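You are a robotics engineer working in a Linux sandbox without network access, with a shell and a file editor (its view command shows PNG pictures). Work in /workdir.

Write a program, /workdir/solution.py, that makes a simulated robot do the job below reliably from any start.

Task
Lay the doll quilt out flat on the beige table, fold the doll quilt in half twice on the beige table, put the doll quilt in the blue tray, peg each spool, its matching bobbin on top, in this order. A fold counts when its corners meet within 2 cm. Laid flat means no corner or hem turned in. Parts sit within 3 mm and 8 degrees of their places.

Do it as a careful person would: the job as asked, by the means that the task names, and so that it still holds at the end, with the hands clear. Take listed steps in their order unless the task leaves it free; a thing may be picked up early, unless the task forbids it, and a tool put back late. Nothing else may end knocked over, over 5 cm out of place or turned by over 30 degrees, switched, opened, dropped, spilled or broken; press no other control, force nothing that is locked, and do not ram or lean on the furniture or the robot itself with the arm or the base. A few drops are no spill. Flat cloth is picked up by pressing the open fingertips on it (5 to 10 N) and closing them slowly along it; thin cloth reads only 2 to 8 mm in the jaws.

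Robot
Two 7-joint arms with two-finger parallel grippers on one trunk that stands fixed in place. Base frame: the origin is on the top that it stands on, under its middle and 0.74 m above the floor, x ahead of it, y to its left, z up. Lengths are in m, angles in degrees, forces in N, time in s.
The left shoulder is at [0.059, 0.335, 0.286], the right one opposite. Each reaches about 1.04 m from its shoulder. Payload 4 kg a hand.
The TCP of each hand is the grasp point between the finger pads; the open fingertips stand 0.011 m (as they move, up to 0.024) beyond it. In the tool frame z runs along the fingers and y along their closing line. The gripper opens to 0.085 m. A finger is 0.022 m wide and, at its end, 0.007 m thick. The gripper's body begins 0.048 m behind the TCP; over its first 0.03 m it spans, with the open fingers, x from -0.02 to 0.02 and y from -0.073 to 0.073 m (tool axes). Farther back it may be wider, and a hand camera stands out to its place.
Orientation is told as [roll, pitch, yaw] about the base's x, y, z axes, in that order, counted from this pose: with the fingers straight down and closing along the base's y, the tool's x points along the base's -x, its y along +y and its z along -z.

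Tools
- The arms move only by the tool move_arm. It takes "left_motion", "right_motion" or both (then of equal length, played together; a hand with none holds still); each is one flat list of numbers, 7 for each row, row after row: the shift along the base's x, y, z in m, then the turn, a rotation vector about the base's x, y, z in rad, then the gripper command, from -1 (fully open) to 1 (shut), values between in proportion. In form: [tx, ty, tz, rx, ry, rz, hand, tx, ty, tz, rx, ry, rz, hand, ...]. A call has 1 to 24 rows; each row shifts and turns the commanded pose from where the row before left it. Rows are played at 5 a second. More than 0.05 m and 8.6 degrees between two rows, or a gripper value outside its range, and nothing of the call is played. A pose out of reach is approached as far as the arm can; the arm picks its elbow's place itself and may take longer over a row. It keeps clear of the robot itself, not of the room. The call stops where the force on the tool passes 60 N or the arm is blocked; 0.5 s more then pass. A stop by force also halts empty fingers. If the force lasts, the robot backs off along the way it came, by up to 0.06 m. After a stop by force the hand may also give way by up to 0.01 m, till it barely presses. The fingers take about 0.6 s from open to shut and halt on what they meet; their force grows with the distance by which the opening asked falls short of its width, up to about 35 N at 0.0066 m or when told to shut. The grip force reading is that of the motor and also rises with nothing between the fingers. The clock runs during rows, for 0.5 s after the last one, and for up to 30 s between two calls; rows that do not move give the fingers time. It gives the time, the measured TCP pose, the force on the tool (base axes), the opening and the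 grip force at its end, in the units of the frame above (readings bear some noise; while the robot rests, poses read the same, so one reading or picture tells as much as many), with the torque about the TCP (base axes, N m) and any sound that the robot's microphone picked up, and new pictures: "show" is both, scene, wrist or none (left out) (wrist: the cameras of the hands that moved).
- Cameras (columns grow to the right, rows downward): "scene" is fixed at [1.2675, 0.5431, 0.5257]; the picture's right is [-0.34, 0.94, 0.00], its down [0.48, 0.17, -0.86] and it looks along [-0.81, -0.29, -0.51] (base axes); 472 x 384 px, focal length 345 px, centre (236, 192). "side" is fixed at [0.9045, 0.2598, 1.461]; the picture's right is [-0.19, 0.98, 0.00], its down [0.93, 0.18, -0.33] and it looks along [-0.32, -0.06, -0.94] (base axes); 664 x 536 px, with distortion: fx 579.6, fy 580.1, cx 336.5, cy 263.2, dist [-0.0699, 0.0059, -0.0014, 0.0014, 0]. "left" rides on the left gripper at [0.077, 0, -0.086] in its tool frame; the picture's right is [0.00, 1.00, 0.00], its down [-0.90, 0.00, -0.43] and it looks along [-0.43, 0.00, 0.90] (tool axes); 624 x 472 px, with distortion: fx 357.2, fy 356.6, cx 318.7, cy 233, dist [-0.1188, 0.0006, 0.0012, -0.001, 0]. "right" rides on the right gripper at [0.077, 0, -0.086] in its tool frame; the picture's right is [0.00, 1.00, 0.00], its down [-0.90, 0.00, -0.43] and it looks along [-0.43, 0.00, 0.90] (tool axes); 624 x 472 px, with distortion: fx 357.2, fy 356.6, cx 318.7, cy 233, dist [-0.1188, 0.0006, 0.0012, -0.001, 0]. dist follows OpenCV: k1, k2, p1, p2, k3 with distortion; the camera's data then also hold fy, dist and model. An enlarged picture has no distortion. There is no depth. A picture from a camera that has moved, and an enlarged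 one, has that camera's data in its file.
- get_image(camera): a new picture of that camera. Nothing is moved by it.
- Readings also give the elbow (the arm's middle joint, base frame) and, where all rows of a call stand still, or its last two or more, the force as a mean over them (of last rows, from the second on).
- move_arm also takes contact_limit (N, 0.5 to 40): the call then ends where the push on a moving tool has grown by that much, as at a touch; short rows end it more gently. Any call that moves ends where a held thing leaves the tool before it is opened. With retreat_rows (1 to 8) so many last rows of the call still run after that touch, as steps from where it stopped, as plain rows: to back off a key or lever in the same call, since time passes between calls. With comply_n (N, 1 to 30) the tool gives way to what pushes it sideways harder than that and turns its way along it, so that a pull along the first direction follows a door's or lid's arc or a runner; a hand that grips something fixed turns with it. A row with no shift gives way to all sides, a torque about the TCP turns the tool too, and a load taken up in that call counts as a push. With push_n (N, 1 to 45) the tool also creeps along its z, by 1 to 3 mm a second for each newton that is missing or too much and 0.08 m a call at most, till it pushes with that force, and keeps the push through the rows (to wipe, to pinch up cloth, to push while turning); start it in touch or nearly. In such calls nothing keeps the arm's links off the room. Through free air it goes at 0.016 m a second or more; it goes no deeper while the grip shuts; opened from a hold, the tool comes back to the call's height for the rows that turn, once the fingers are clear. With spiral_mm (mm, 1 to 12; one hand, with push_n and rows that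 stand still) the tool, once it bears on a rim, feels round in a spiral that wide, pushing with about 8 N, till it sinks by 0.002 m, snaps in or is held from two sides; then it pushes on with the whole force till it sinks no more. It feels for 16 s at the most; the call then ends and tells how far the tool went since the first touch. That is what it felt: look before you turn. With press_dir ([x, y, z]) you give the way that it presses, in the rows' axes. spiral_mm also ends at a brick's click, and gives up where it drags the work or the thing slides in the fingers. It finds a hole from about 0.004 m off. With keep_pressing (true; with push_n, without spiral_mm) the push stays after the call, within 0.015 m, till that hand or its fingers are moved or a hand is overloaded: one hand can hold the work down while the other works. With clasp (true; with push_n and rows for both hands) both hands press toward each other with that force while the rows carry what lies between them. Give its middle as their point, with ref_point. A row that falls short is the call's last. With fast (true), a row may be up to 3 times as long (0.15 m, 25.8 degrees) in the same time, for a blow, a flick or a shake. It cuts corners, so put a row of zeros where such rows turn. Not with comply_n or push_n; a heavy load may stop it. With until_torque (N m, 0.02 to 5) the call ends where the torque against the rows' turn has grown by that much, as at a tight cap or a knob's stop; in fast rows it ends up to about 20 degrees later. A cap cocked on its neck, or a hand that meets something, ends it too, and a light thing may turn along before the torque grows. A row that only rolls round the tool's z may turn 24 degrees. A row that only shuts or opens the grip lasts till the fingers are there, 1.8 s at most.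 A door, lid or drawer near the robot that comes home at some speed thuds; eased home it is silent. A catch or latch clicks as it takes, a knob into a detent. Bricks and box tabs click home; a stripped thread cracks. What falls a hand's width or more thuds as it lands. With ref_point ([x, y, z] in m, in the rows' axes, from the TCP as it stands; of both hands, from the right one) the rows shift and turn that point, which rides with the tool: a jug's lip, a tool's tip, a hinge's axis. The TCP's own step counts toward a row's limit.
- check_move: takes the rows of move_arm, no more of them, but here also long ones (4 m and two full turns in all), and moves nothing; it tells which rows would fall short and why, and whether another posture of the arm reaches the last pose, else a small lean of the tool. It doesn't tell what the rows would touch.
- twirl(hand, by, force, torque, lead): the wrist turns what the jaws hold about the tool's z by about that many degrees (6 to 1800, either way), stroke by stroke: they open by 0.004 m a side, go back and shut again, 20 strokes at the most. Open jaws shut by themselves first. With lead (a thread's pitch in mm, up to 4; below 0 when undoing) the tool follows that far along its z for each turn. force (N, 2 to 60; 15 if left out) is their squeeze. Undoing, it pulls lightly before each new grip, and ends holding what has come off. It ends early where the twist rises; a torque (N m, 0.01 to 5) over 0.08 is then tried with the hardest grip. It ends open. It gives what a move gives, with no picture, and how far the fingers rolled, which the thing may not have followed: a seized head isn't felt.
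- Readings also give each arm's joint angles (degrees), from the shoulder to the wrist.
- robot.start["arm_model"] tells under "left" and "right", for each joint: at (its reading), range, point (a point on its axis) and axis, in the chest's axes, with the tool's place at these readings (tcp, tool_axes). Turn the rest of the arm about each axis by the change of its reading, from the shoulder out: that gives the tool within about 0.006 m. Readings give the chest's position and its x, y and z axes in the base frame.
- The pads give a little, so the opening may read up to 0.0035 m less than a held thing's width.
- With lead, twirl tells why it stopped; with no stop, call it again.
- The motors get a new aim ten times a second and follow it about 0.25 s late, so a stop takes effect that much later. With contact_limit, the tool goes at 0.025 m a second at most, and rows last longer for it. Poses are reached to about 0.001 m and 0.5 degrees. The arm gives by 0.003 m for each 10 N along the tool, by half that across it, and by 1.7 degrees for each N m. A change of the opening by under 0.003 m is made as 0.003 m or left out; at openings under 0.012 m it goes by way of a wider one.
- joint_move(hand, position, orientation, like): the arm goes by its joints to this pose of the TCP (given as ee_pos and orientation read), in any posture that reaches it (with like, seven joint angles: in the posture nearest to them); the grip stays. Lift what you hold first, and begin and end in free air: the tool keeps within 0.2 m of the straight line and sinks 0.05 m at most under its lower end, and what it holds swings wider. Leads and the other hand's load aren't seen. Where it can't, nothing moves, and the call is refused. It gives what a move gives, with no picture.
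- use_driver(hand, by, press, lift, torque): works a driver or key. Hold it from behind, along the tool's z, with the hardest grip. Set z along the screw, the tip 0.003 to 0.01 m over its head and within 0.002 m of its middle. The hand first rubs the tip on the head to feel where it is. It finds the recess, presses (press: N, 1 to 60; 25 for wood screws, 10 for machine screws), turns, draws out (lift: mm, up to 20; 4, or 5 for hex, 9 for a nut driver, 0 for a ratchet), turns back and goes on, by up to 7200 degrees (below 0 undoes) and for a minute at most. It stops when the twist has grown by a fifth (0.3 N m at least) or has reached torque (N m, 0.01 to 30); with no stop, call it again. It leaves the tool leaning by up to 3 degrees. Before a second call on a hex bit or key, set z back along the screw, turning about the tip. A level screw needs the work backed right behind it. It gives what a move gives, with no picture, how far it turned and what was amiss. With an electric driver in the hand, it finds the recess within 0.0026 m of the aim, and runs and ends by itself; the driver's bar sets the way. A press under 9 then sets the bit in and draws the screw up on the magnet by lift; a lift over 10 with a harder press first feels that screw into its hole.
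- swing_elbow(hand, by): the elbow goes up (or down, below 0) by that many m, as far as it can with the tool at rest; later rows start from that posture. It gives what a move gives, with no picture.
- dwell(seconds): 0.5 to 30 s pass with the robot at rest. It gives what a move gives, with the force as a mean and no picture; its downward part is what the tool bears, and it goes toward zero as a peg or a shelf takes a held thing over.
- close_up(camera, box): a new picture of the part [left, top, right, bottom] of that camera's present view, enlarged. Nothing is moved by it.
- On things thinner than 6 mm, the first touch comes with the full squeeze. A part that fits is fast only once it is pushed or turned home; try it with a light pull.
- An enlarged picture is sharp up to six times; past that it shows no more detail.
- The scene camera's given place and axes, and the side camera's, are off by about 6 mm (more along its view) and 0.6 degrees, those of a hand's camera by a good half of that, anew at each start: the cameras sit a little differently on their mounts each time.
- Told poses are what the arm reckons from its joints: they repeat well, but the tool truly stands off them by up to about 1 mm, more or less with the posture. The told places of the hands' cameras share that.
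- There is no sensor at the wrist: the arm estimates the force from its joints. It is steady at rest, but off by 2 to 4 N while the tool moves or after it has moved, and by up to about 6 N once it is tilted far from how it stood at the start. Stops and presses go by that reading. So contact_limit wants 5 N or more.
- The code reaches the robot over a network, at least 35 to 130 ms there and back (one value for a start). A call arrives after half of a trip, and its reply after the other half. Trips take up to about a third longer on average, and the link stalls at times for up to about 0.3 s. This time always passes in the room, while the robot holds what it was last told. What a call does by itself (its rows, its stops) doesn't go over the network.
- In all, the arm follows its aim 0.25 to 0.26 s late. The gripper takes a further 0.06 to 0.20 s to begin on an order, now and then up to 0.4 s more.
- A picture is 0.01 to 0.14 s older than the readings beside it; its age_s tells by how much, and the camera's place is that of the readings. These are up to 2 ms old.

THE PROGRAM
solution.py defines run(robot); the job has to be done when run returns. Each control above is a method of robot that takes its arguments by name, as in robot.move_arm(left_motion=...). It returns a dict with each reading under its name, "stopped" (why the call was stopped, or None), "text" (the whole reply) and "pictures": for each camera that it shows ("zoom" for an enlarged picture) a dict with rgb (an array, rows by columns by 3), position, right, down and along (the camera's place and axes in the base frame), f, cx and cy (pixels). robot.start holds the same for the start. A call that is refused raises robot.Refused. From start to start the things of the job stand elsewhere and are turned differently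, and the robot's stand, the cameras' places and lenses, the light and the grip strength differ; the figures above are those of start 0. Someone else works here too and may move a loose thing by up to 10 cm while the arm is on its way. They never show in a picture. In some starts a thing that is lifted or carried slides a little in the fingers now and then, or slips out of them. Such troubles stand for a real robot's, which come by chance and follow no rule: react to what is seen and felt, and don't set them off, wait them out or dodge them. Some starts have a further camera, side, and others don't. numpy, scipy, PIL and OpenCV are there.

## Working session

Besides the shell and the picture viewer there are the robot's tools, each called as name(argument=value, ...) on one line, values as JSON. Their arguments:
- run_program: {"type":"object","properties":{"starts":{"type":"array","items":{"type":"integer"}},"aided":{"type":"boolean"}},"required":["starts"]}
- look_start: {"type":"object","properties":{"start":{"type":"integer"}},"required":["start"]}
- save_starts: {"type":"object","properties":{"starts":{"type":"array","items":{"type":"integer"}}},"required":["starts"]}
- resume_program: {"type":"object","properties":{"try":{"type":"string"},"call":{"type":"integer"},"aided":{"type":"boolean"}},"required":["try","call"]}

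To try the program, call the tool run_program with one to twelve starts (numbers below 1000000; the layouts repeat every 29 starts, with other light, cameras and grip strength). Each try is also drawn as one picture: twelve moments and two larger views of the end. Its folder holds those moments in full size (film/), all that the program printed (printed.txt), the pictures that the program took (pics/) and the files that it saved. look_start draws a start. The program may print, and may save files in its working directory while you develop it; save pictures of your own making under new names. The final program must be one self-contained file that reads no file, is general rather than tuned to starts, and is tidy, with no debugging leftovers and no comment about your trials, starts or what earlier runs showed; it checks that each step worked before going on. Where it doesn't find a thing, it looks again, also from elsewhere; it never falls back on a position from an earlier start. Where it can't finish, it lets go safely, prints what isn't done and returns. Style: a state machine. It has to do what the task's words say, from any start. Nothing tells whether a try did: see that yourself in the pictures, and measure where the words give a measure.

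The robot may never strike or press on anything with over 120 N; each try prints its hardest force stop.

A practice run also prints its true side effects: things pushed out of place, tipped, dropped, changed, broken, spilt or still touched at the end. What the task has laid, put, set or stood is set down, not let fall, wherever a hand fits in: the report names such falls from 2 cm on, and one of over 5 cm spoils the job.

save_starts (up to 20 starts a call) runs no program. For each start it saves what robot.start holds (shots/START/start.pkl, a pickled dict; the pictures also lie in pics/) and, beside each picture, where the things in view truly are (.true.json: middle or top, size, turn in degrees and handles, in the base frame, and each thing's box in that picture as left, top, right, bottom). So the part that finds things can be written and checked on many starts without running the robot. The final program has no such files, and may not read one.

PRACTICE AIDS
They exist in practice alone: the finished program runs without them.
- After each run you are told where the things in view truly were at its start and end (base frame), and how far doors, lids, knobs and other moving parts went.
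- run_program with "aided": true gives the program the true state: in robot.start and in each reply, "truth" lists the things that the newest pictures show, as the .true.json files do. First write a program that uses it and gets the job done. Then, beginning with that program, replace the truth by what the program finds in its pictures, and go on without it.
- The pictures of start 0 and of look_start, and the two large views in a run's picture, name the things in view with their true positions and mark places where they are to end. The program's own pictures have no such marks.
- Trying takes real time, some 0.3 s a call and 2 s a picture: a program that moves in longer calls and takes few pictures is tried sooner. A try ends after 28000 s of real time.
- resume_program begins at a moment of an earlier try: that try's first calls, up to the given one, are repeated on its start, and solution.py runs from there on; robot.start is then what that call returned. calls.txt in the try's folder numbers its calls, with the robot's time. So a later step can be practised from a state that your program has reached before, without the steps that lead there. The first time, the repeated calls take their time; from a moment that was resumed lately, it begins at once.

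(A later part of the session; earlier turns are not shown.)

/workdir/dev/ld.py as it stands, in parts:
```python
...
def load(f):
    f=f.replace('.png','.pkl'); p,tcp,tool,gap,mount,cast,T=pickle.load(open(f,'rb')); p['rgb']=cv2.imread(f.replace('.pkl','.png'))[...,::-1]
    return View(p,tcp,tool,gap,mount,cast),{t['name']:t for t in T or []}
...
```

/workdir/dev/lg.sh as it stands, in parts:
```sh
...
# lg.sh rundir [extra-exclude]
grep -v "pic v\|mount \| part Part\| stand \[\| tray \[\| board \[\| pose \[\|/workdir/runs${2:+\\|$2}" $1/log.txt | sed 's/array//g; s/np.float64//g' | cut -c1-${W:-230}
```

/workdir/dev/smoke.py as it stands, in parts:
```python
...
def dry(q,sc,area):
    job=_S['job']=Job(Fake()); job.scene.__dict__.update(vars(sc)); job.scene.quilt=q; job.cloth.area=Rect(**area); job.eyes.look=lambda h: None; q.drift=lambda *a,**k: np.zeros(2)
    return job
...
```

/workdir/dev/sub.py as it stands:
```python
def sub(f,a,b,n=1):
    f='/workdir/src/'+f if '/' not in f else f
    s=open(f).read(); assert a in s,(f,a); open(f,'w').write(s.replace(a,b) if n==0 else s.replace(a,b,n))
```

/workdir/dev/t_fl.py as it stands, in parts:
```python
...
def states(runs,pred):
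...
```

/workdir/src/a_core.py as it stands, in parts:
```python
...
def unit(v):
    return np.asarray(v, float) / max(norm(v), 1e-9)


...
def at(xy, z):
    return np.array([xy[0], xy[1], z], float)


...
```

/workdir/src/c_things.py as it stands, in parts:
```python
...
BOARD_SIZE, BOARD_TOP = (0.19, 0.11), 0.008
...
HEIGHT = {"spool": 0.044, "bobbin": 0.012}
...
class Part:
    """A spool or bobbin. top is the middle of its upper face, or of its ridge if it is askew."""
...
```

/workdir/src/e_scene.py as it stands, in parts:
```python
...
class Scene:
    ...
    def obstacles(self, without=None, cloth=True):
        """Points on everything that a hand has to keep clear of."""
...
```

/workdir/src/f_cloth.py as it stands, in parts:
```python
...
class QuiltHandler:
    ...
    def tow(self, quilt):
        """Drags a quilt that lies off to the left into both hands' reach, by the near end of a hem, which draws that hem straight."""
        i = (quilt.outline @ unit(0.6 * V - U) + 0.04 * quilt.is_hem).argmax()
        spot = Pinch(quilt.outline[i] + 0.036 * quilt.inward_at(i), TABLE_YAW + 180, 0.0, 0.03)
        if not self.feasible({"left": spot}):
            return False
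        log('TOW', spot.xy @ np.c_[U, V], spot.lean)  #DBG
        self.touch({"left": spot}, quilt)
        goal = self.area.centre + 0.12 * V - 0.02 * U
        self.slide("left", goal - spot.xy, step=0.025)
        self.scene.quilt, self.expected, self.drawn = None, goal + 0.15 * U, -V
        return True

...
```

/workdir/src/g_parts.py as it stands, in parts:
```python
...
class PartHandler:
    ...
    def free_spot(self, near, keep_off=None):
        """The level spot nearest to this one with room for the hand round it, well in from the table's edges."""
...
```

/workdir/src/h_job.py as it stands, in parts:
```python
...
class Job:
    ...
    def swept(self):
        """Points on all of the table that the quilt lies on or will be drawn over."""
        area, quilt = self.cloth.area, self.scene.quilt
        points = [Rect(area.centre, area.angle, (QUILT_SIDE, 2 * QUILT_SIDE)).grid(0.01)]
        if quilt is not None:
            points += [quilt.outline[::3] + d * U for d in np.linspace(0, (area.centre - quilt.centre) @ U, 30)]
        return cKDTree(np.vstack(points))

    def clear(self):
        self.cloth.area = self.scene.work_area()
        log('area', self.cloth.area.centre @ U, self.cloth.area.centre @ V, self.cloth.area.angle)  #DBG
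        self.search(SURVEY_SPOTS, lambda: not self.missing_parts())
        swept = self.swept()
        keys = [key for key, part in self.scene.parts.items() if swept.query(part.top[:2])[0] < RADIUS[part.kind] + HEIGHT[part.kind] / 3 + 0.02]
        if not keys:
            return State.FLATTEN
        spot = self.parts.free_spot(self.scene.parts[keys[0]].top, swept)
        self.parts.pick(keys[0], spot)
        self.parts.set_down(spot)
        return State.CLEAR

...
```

View /tmp/m.png

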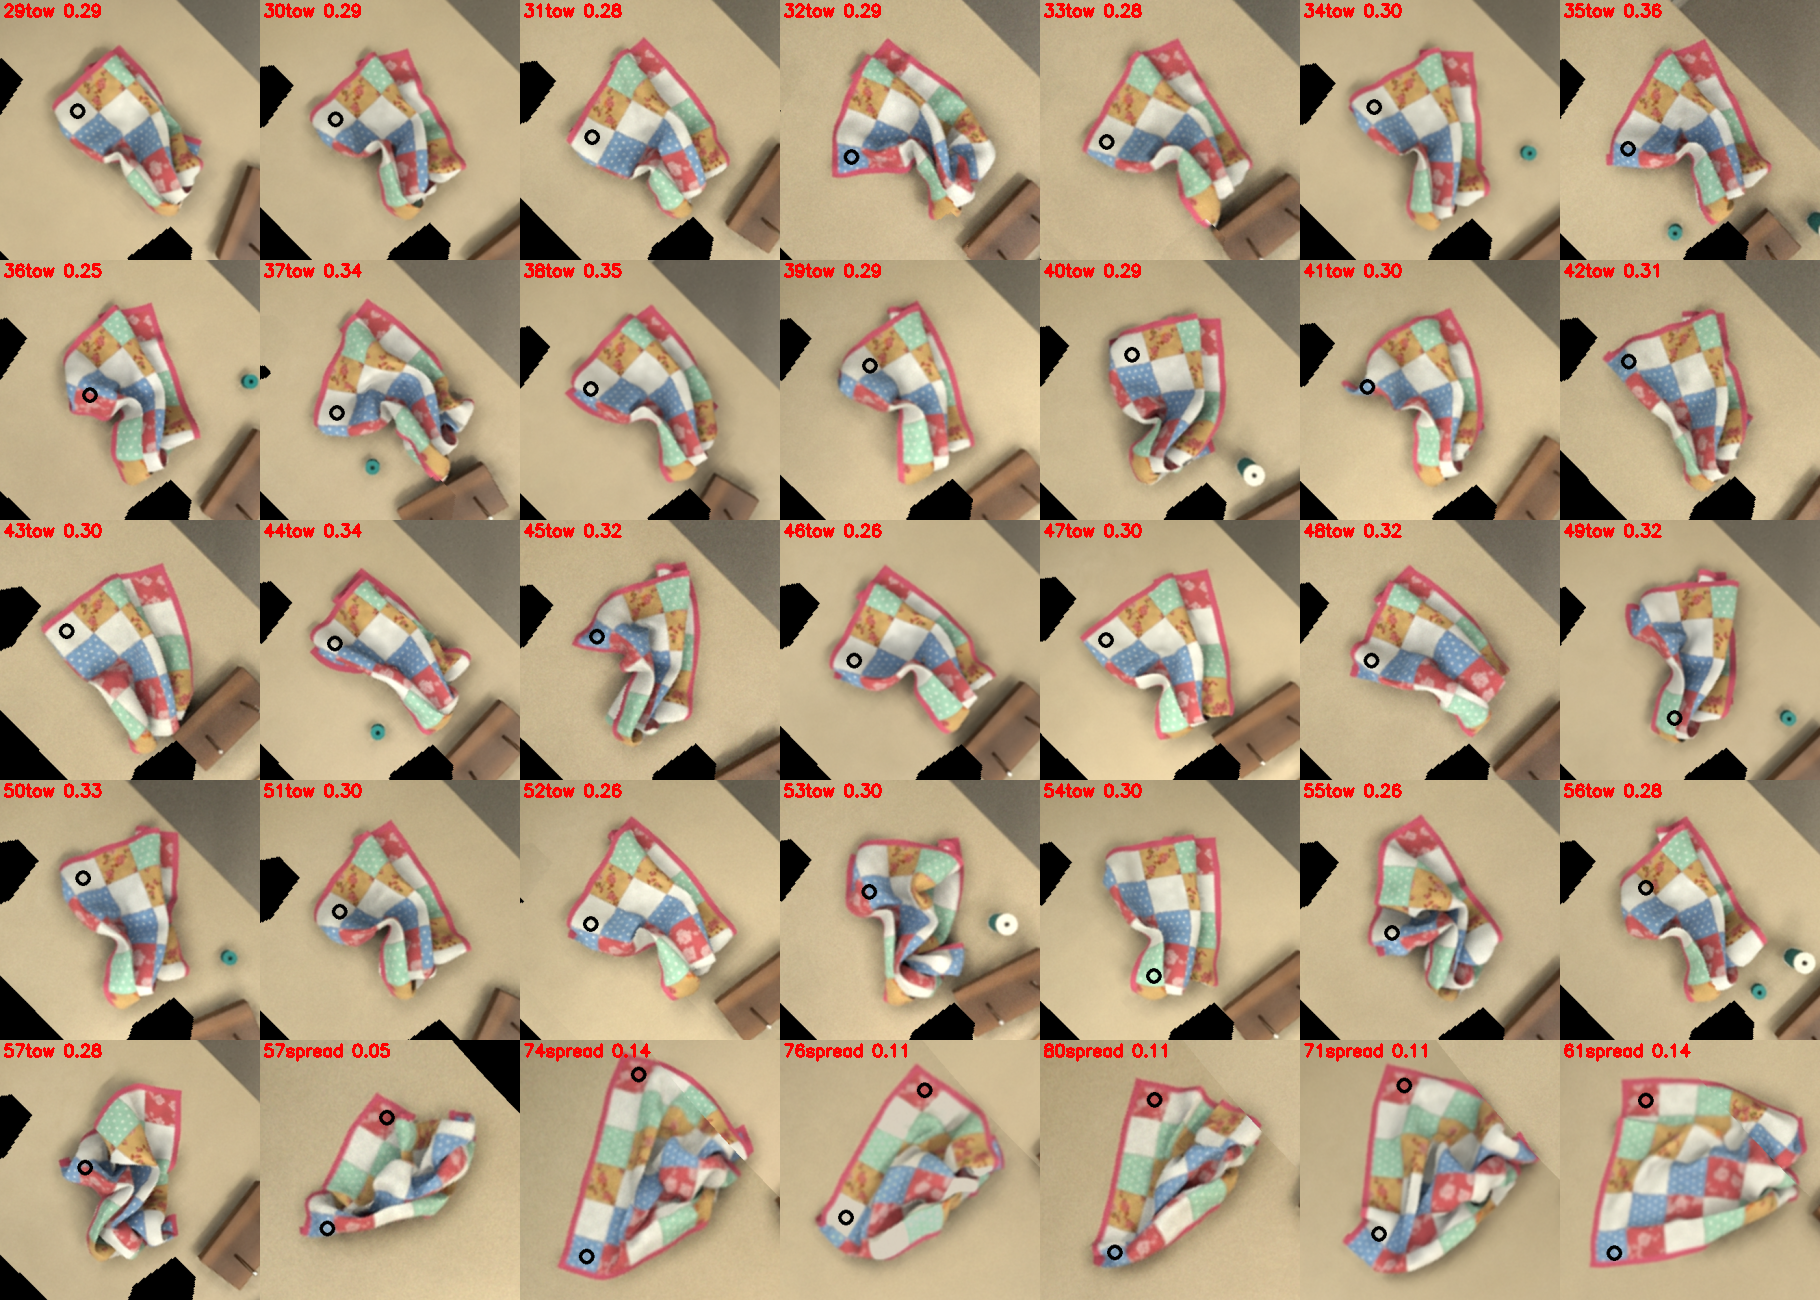

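```bash
cd /workdir && python3 - <<'E'
exec(open('dev/sub.py').read())
sub('src/f_cloth.py','unit(0.6 * V - U) + 0.04 * quilt.is_hem','unit(1.1 * V - U) + 0.02 * quilt.is_hem')
sub('src/h_job.py','RADIUS[part.kind] + HEIGHT[part.kind] / 3 + 0.02]','0.028 + HEIGHT[part.kind] / 2]')
E
python3 dev/t_touch.py; python3 dev/smoke.py 081_start55,081_start77,081_start61,081_start68 | tail; cat > /tmp/t2.py <<'E'
exec(open('/workdir/dev/smoke.py').read().rsplit("if __name__",1)[0])
for d in sorted(glob.glob('/workdir/runs/07[05]_*')+glob.glob('/workdir/runs/080_*'))[:29]:
    name,st,q,T,nxt,sc,area=next(states([d.split('/')[-1]],lambda st,a: st=='FLATTEN'))
    f=sorted(glob.glob(d+'/state_*.pkl'))[1]; parts=pickle.load(open(f,'rb'))[4]
    job=dry(q,sc,area); job.scene.parts={k:Part(**v) for k,v in parts.items()}; sw=job.swept()
    keys=[key for key, part in job.scene.parts.items() if sw.query(part.top[:2])[0] < 0.028 + HEIGHT[part.kind] / 2]; out=[]
    for k in keys:
        p=job.scene.parts.pop(k); s=job.parts.free_spot(p.top,sw); o=job.scene.obstacles(); out.append((k[1],(p.top[:2]@np.c_[U,V]).round(2).tolist(),(s@np.c_[U,V]).round(2).tolist(),round(sw.query(s)[0],3),round(cKDTree(o[o[:,2]>BOARD_TOP,:2]).query(s)[0],3))); p.top=at(s,p.top[2]); job.scene.parts[k]=p
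    if out: print(name[9:11],out)
E
python3 /tmp/t2.py | sed 's/np.float64//g'
```

```text
Counter({'spread': 45, 'stretch': 23, 'tow': 20, 'smooth': 17, 'drape': 9, 'quarter turn': 4, 'wipe': 2})
29 [('spool', [0.56, -0.32], [0.66, -0.35], 0.075, 0.055)]
31 [('bobbin', [0.62, -0.28], [0.66, -0.35], 0.075, 0.056)]
33 [('bobbin', [0.48, -0.41], [0.67, -0.35], 0.082, 0.054)]
35 [('bobbin', [0.53, -0.17], [0.67, -0.35], 0.082, 0.06)]
37 [('bobbin', [0.51, -0.4], [0.83, -0.26], 0.117, 0.058)]
40 [('spool', [0.54, -0.19], [0.75, -0.14], 0.07, 0.057)]
43 [('bobbin', [0.5, -0.23], [0.66, -0.35], 0.075, 0.058)]
44 [('bobbin', [0.54, -0.41], [0.68, -0.38], 0.089, 0.045)]
50 [('spool', [0.65, -0.45], [0.69, -0.35], 0.081, 0.053), ('bobbin', [0.5, -0.36], [0.83, -0.18], 0.069, 0.06)]
52 [('spool', [0.5, -0.17], [0.69, -0.33], 0.081, 0.064)]
53 [('spool', [0.57, -0.21], [0.75, -0.34], 0.16, 0.059)]
54 [('bobbin', [0.59, -0.41], [0.68, -0.35], 0.089, 0.062), ('spool', [0.5, -0.43], [0.66, -0.29], 0.068, 0.052)]
56 [('bobbin', [0.54, -0.23], [0.81, -0.16], 0.07, 0.066), ('spool', [0.59, -0.23], [0.68, -0.35], 0.079, 0.05)]
```

View /tmp/m.png

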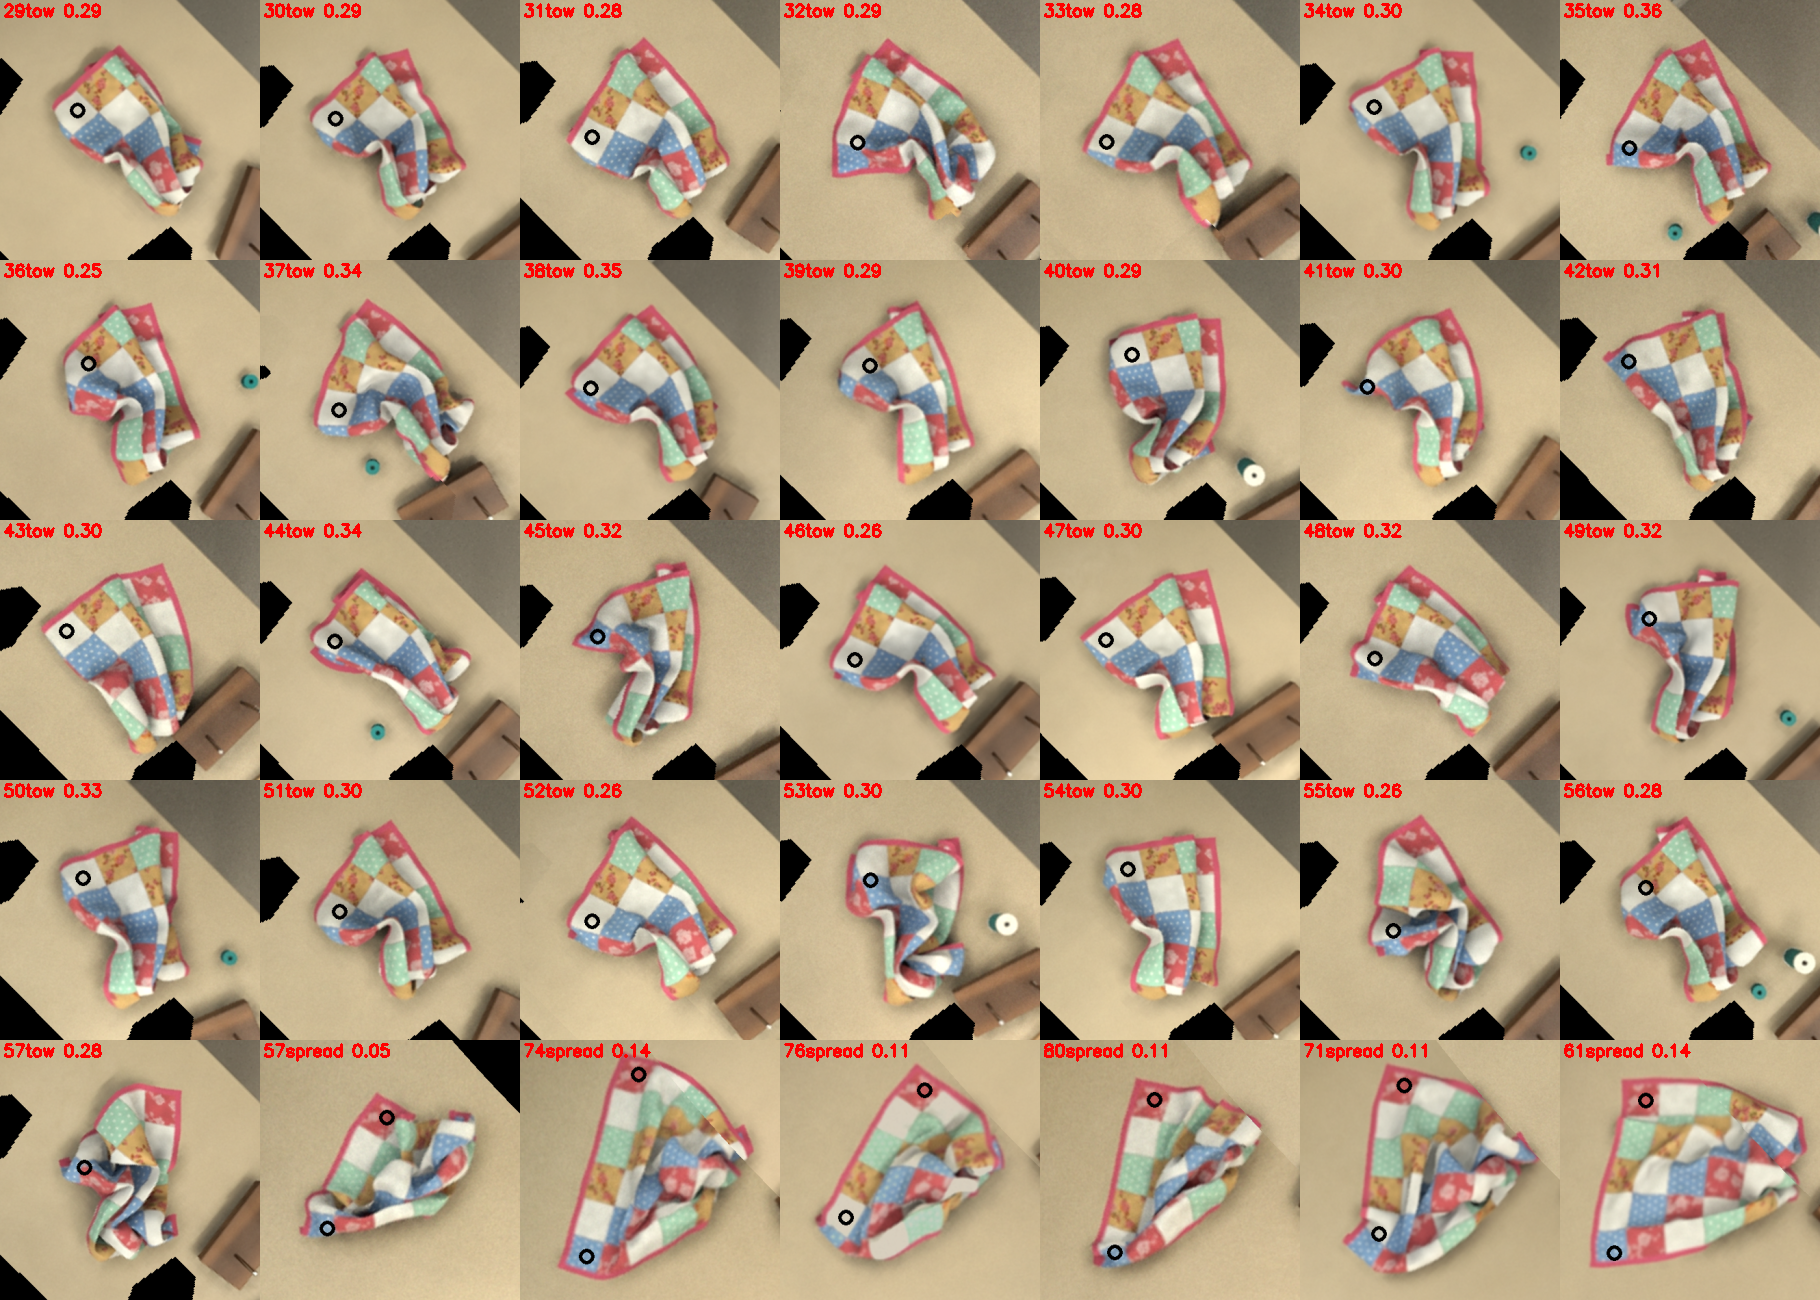

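```bash
cd /workdir && rm -rf bak/src_082; cp -r src bak/src_082; dev/build.sh r_q && wc -l solution.py src/*.py && cat dev/r_q.py && cat dev/build.sh && ls runs | tail -5
```

```text
  2201 solution.py
   305 src/a_core.py
   228 src/b_vision.py
   172 src/c_things.py
   206 src/d_quilt.py
    72 src/e_scene.py
   552 src/f_cloth.py
   286 src/g_parts.py
   255 src/h_job.py
  4277 total

def run(robot):
    TRIES.update({State.FLATTEN: 17, State.FOLD_ONCE: 2, State.FOLD_TWICE: 3, State.STOW: 3})
    PAR.update(slack=0.012, noredo=1, stop=lambda s: s is State.PEG or s is State.FLATTEN and _S['t'] > 430)
    go(robot)
#!/bin/bash
# build.sh [harness]  -> solution.py ; "final" strips the debug lines
cd /workdir
if [ "$1" = final ]; then cat src/*.py | grep -v '#DBG' > solution.py
else cat src/*.py dev/dbg.py dev/$1.py > solution.py; fi
python3 -m py_compile solution.py && python3 -m pyflakes solution.py 2>/dev/null | head
081_start74
081_start75
081_start76
081_start77
081_start80
```

```bash
cd /workdir && cat src/h_job.py
```

```text
# ---------------------------------------------------------------------------- the job

class State(Enum):
    SURVEY = "find everything on the table"
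    CLEAR = "clear the work area"
    FLATTEN = "lay the quilt out flat"
    FOLD_ONCE = "fold the quilt in half"
    FOLD_TWICE = "fold the quilt in half again"
    STOW = "put the quilt in the tray"
    CHECK_TRAY = "see that the quilt lies folded in the tray"
    PEG = "peg the spools and bobbins"
    CHECK_PEGS = "see that the spools and bobbins sit on their pegs"
    DONE = "nothing"


TRIES = {State.SURVEY: 12, State.CLEAR: 30, State.FLATTEN: 45, State.FOLD_ONCE: 14, State.FOLD_TWICE: 14,
         State.STOW: 14, State.CHECK_TRAY: 10, State.PEG: 30, State.CHECK_PEGS: 40}
PART_KEYS = [(colour, kind) for colour in ("orange", "teal") for kind in ("spool", "bobbin")]
SURVEY_SPOTS = [u * U + v * V for u, v in ((0.67, -0.27), (0.48, -0.22), (0.16, -0.2), (0.66, 0.08), (0.76, -0.36), (0.34, -0.1))]


class Job:
    """The state machine. Each state looks first, does one step and names the next state."""

    def __init__(self, robot):
        self.robot = robot
        self.arms = Arms(robot)
        self.eyes = Eyes(self.arms)
        self.scene = Scene()
        self.cloth = QuiltHandler(self.arms, self.eyes, self.scene)
        self.parts = PartHandler(self.arms, self.eyes, self.scene)
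        self.moves = []

    def run(self, state=State.SURVEY):
        tries = dict(TRIES)
        while state is not State.DONE and tries[state] > 0:
            tries[state] -= 1
            enter(state)  #DBG
            try:
                state = getattr(self, state.name.lower())()
            except (Mishap, self.robot.Refused) as mishap:
                print("%s: %s" % (state.value, mishap))
                log('MISHAP', mishap)  #DBG
                self.recover()
        self.withdraw()
        if state is not State.DONE:
            states = list(State)
            print("Not done: " + "; ".join(s.value for s in states[states.index(state):-1]))

    def recover(self):
        """Puts down whatever the hands hold, so that the step can begin afresh."""
        for _ in range(3):
            try:
                if self.parts.hold:
                    self.parts.check_grip()
                    self.parts.set_down(self.parts.free_spot(self.arms.pos(PartHandler.HAND)))
                self.cloth.put_down()
                return
            except (Mishap, self.robot.Refused):
                continue
        self.parts.hold = None

    def withdraw(self):
        for hand in HANDS:
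            with suppress(Mishap, self.robot.Refused):
                self.arms.park(hand)

    def missing_parts(self):
        return [key for key in PART_KEYS if key not in self.scene.parts and key not in self.scene.pegged]

    def search(self, spots, enough):
        """Looks down on spot after spot, noting what shows, till there is enough."""
        scene = self.scene
        self.arms.park("right")
        for spot in spots:
            if enough():
                return
            view = self.eyes.look_down("left", spot, 0.44, TABLE_YAW + 180 if spot @ U > 0.4 else None)
            scene.note_furniture(view)
            quilt = find_quilt([view], spot, scene)
            if quilt is not None and (scene.quilt is None or not len(quilt.hidden)):
                scene.quilt = quilt
            for part in find_parts(view, spot, 0.3):
                key = part.colour, part.kind
                doubtful = not part.upright and (key in scene.parts or quilt is not None and quilt.covers(part.top))
                if part.colour and key not in scene.pegged and not doubtful and not (key in scene.parts and scene.parts[key].upright):
                    scene.parts[key] = part
                    log('part', part, true_top(key))  #DBG

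    def survey(self):
        scene = self.scene
        self.search(SURVEY_SPOTS, lambda: scene.tray and scene.stand and scene.quilt and not self.missing_parts())
        return State.CLEAR if scene.tray and scene.stand else State.SURVEY

    def swept(self):
        """Points on all of the table that the quilt lies on or will be drawn over."""
        area, quilt = self.cloth.area, self.scene.quilt
        points = [Rect(area.centre, area.angle, (QUILT_SIDE, 2 * QUILT_SIDE)).grid(0.01)]
        if quilt is not None:
            points += [quilt.outline[::3] + d * U for d in np.linspace(0, (area.centre - quilt.centre) @ U, 30)]
        return cKDTree(np.vstack(points))

    def clear(self):
        self.cloth.area = self.scene.work_area()
        log('area', self.cloth.area.centre @ U, self.cloth.area.centre @ V, self.cloth.area.angle)  #DBG
        self.search(SURVEY_SPOTS, lambda: not self.missing_parts())
        swept = self.swept()
        keys = [key for key, part in self.scene.parts.items() if swept.query(part.top[:2])[0] < 0.028 + HEIGHT[part.kind] / 2]
        if not keys:
            return State.FLATTEN
        spot = self.parts.free_spot(self.scene.parts[keys[0]].top, swept)
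        self.parts.pick(keys[0], spot)
        self.parts.set_down(spot)
        return State.CLEAR

    def flatten(self):
        quilt = self.cloth.look()
        if self.moves[-1:] == ["press"] and not self.curled() and quilt.flat and self.cloth.first_fold_pinches(quilt):
            return State.FOLD_ONCE
        self.cloth.area = self.scene.work_area()
        moves = self.opening_moves(quilt) if quilt.share < 0.6 else self.flattening_moves(quilt)
        for name, move in moves:
            self.moves.append(name)
            if move():
                break
            self.moves[-1] = "no " + name
        return State.FLATTEN

    def since(self, *names):
        """The flattening moves tried since the last one of these names."""
        return list(takewhile(lambda name: name not in names, reversed(self.moves)))

    def curled(self):
        """Whether a corner stood up when they were last pressed. Each turning over makes this a little less strict."""
        return self.cloth.curl > CURL + 0.002 * self.moves.count("turn over")

    def opening_moves(self, quilt):
        """The moves that could open a quilt that lies in several layers, the likeliest first."""
        cloth, lifts = self.cloth, self.since("drape", "tow")
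        hems = [edge for edge in quilt.edges if edge.hem > 0.6]
        if (quilt.centre - cloth.area.centre) @ U > 0.2 and self.moves.count("tow") < 3:
            yield "tow", lambda: cloth.tow(quilt)
        if "tow" in self.moves[-2:]:
            yield "spread", lambda: cloth.spread(quilt, hems)
        if quilt.share > 0.27 or "drape" in self.moves[-1:]:
            narrow = quilt.share < 0.47
            if lifts.count("spread") < 4:
                yield "spread", lambda: cloth.spread(quilt, list(filter(quilt.sticks_out, hems)), lengthwise=narrow)
            if lifts.count("spread") < (2 if narrow else 4):
                yield "spread", lambda: cloth.spread(quilt, hems, lengthwise=narrow)
            if lifts.count("spread") + lifts.count("stretch") < 3 - (quilt.share < 0.4):
                yield "stretch", lambda: cloth.spread(quilt, quilt.edges)
        yield "drape", lambda: cloth.drape(quilt, skip=self.moves.count("drape") // 3 % 3)

    def flattening_moves(self, quilt):
        """The moves that could flatten an open quilt, the gentlest first; those just tried in vain are left out."""
        cloth = self.cloth
        lying = self.since("spread", "stretch", "quarter turn", "turn over", "drape")
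        smoothed = "smooth" in lying or "no smooth" in lying
        hems = [edge for edge in quilt.edges if edge.hem > 0.6]
        flap = smoothed and quilt.hem_inside(0.016) > 0.06
        curled = "press" in lying and self.curled()
        if quilt.lies_out(0.018) and self.moves[-1:] != ["press"] and lying.count("press") < 2:
            yield "press", lambda: cloth.press_corners(quilt)
        if smoothed and quilt.sides_in and self.since("drape").count("quarter turn") < 3:
            sides = [edge for edge in quilt.edges if abs(edge.inward @ U) > 0.8]
            yield "quarter turn", lambda: cloth.spread(quilt, sides, turn_over=flap, lengthwise=True)
        if curled or quilt.share > 0.92 and smoothed and quilt.corner_gaps.max() > CORNER_GAP:
            if "wipe" not in lying and not curled:
                yield "wipe", lambda: cloth.wipe_out(quilt)
            if quilt.corner_gaps.max() < 0.025 and quilt.is_hem.mean() > 0.93:
                yield "turn over", lambda: cloth.spread(quilt, hems, turn_over=True)
        if self.moves[-1:] != ["turn over"] and lying.count("smooth") < np.searchsorted([0.68, 0.88, 0.92], quilt.share):
            yield "smooth", lambda: cloth.smooth(quilt)
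        if self.since("drape").count("spread") < 8:
            yield "spread", lambda: cloth.spread(quilt, hems, turn_over=flap)
            yield "spread", lambda: cloth.spread(quilt, quilt.edges)
        yield "drape", lambda: cloth.drape(quilt, skip=self.moves.count("drape") // 3 % 3)

    def seen_quilt(self):
        """The quilt as it lies now, looked at again unless it was left alone since the last look."""
        return self.scene.quilt if self.cloth.untouched else self.cloth.look()

    def fold_once(self):
        self.moves = []
        quilt = self.seen_quilt()
        if not (quilt.flat and self.cloth.first_fold_pinches(quilt)):
            return State.FLATTEN
        self.cloth.fold_once(quilt)
        return State.FOLD_TWICE

    def fold_twice(self):
        quilt = self.cloth.look()
        if not quilt.folded(1):
            return State.FLATTEN
        if not self.cloth.lined_up(quilt):
            self.cloth.line_up(quilt)
            return State.FOLD_TWICE
        self.cloth.fold_twice(quilt)
        return State.STOW

    def stow(self):
        self.scene.note_furniture(self.eyes.look_down("right", self.scene.tray.centre + 0.07 * U, 0.42, TABLE_YAW + 180))
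        quilt = self.cloth.look()
        if not quilt.folded(2):
            return State.FLATTEN
        if not self.cloth.lined_up(quilt):
            self.cloth.line_up(quilt)
            return State.STOW
        self.cloth.stow(quilt)
        return State.CHECK_TRAY

    def check_tray(self):
        self.arms.park("right")
        view = self.eyes.look_down("left", self.scene.tray.centre + 0.04 * V, 0.4)
        self.scene.note_furniture(view)
        quilt = self.scene.quilt = find_quilt([view], self.scene.tray.centre, self.scene)
        show(quilt)  #DBG
        inside = quilt is not None and self.scene.tray.distance(quilt.outline).max() < -0.008
        log('inside', quilt and self.scene.tray.distance(quilt.outline).max().round(3), quilt and quilt.folded(2, slack=0.005))  #DBG
        if PAR.get('noredo'): return State.PEG  #DBG
        return State.PEG if inside and quilt.folded(2, slack=0.005) else State.FLATTEN

    def peg(self):
        scene, parts = self.scene, self.parts
        key = next(key for key in PART_KEYS if key not in scene.pegged)
        self.search(SURVEY_SPOTS, lambda: key in scene.parts)
        if key not in scene.parts:
            raise Mishap("the %s %s doesn't show" % key)
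        if not scene.parts[key].upright:
            parts.stand_up(key, parts.free_spot(self.cloth.area.centre))
            return State.PEG
        index = PART_KEYS.index(key) // 2
        parts.pick(key, peg_places(scene.stand)[index])
        if parts.hold.part.upright and parts.peg(index):
            scene.pegged[key] = index
        else:
            parts.set_down(parts.free_spot(self.cloth.area.centre + 0.1 * U))
        return State.CHECK_PEGS

    def check_pegs(self):
        """Looks at the pile that was last added to, and at both once they are complete."""
        pegged = self.scene.pegged
        keys = [key for key in pegged if key[1] == "bobbin"] if len(pegged) == len(PART_KEYS) else list(pegged)[-1:]
        for key in keys:
            if not self.parts.seated(key, pegged[key]):
                print("the %s %s doesn't sit on its peg" % key)
                del pegged[key]
        return State.DONE if len(pegged) == len(PART_KEYS) else State.PEG


def run(robot):
    Job(robot).run()
```

```bash
cd /workdir && python3 dev/smoke.py 081_start55,081_start77 2>&1 | tail -15
```

```text
Counter({'stretch': 22, 'tow': 10, 'spread': 10, 'smooth': 9, 'drape': 5, 'quarter turn': 4})
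```

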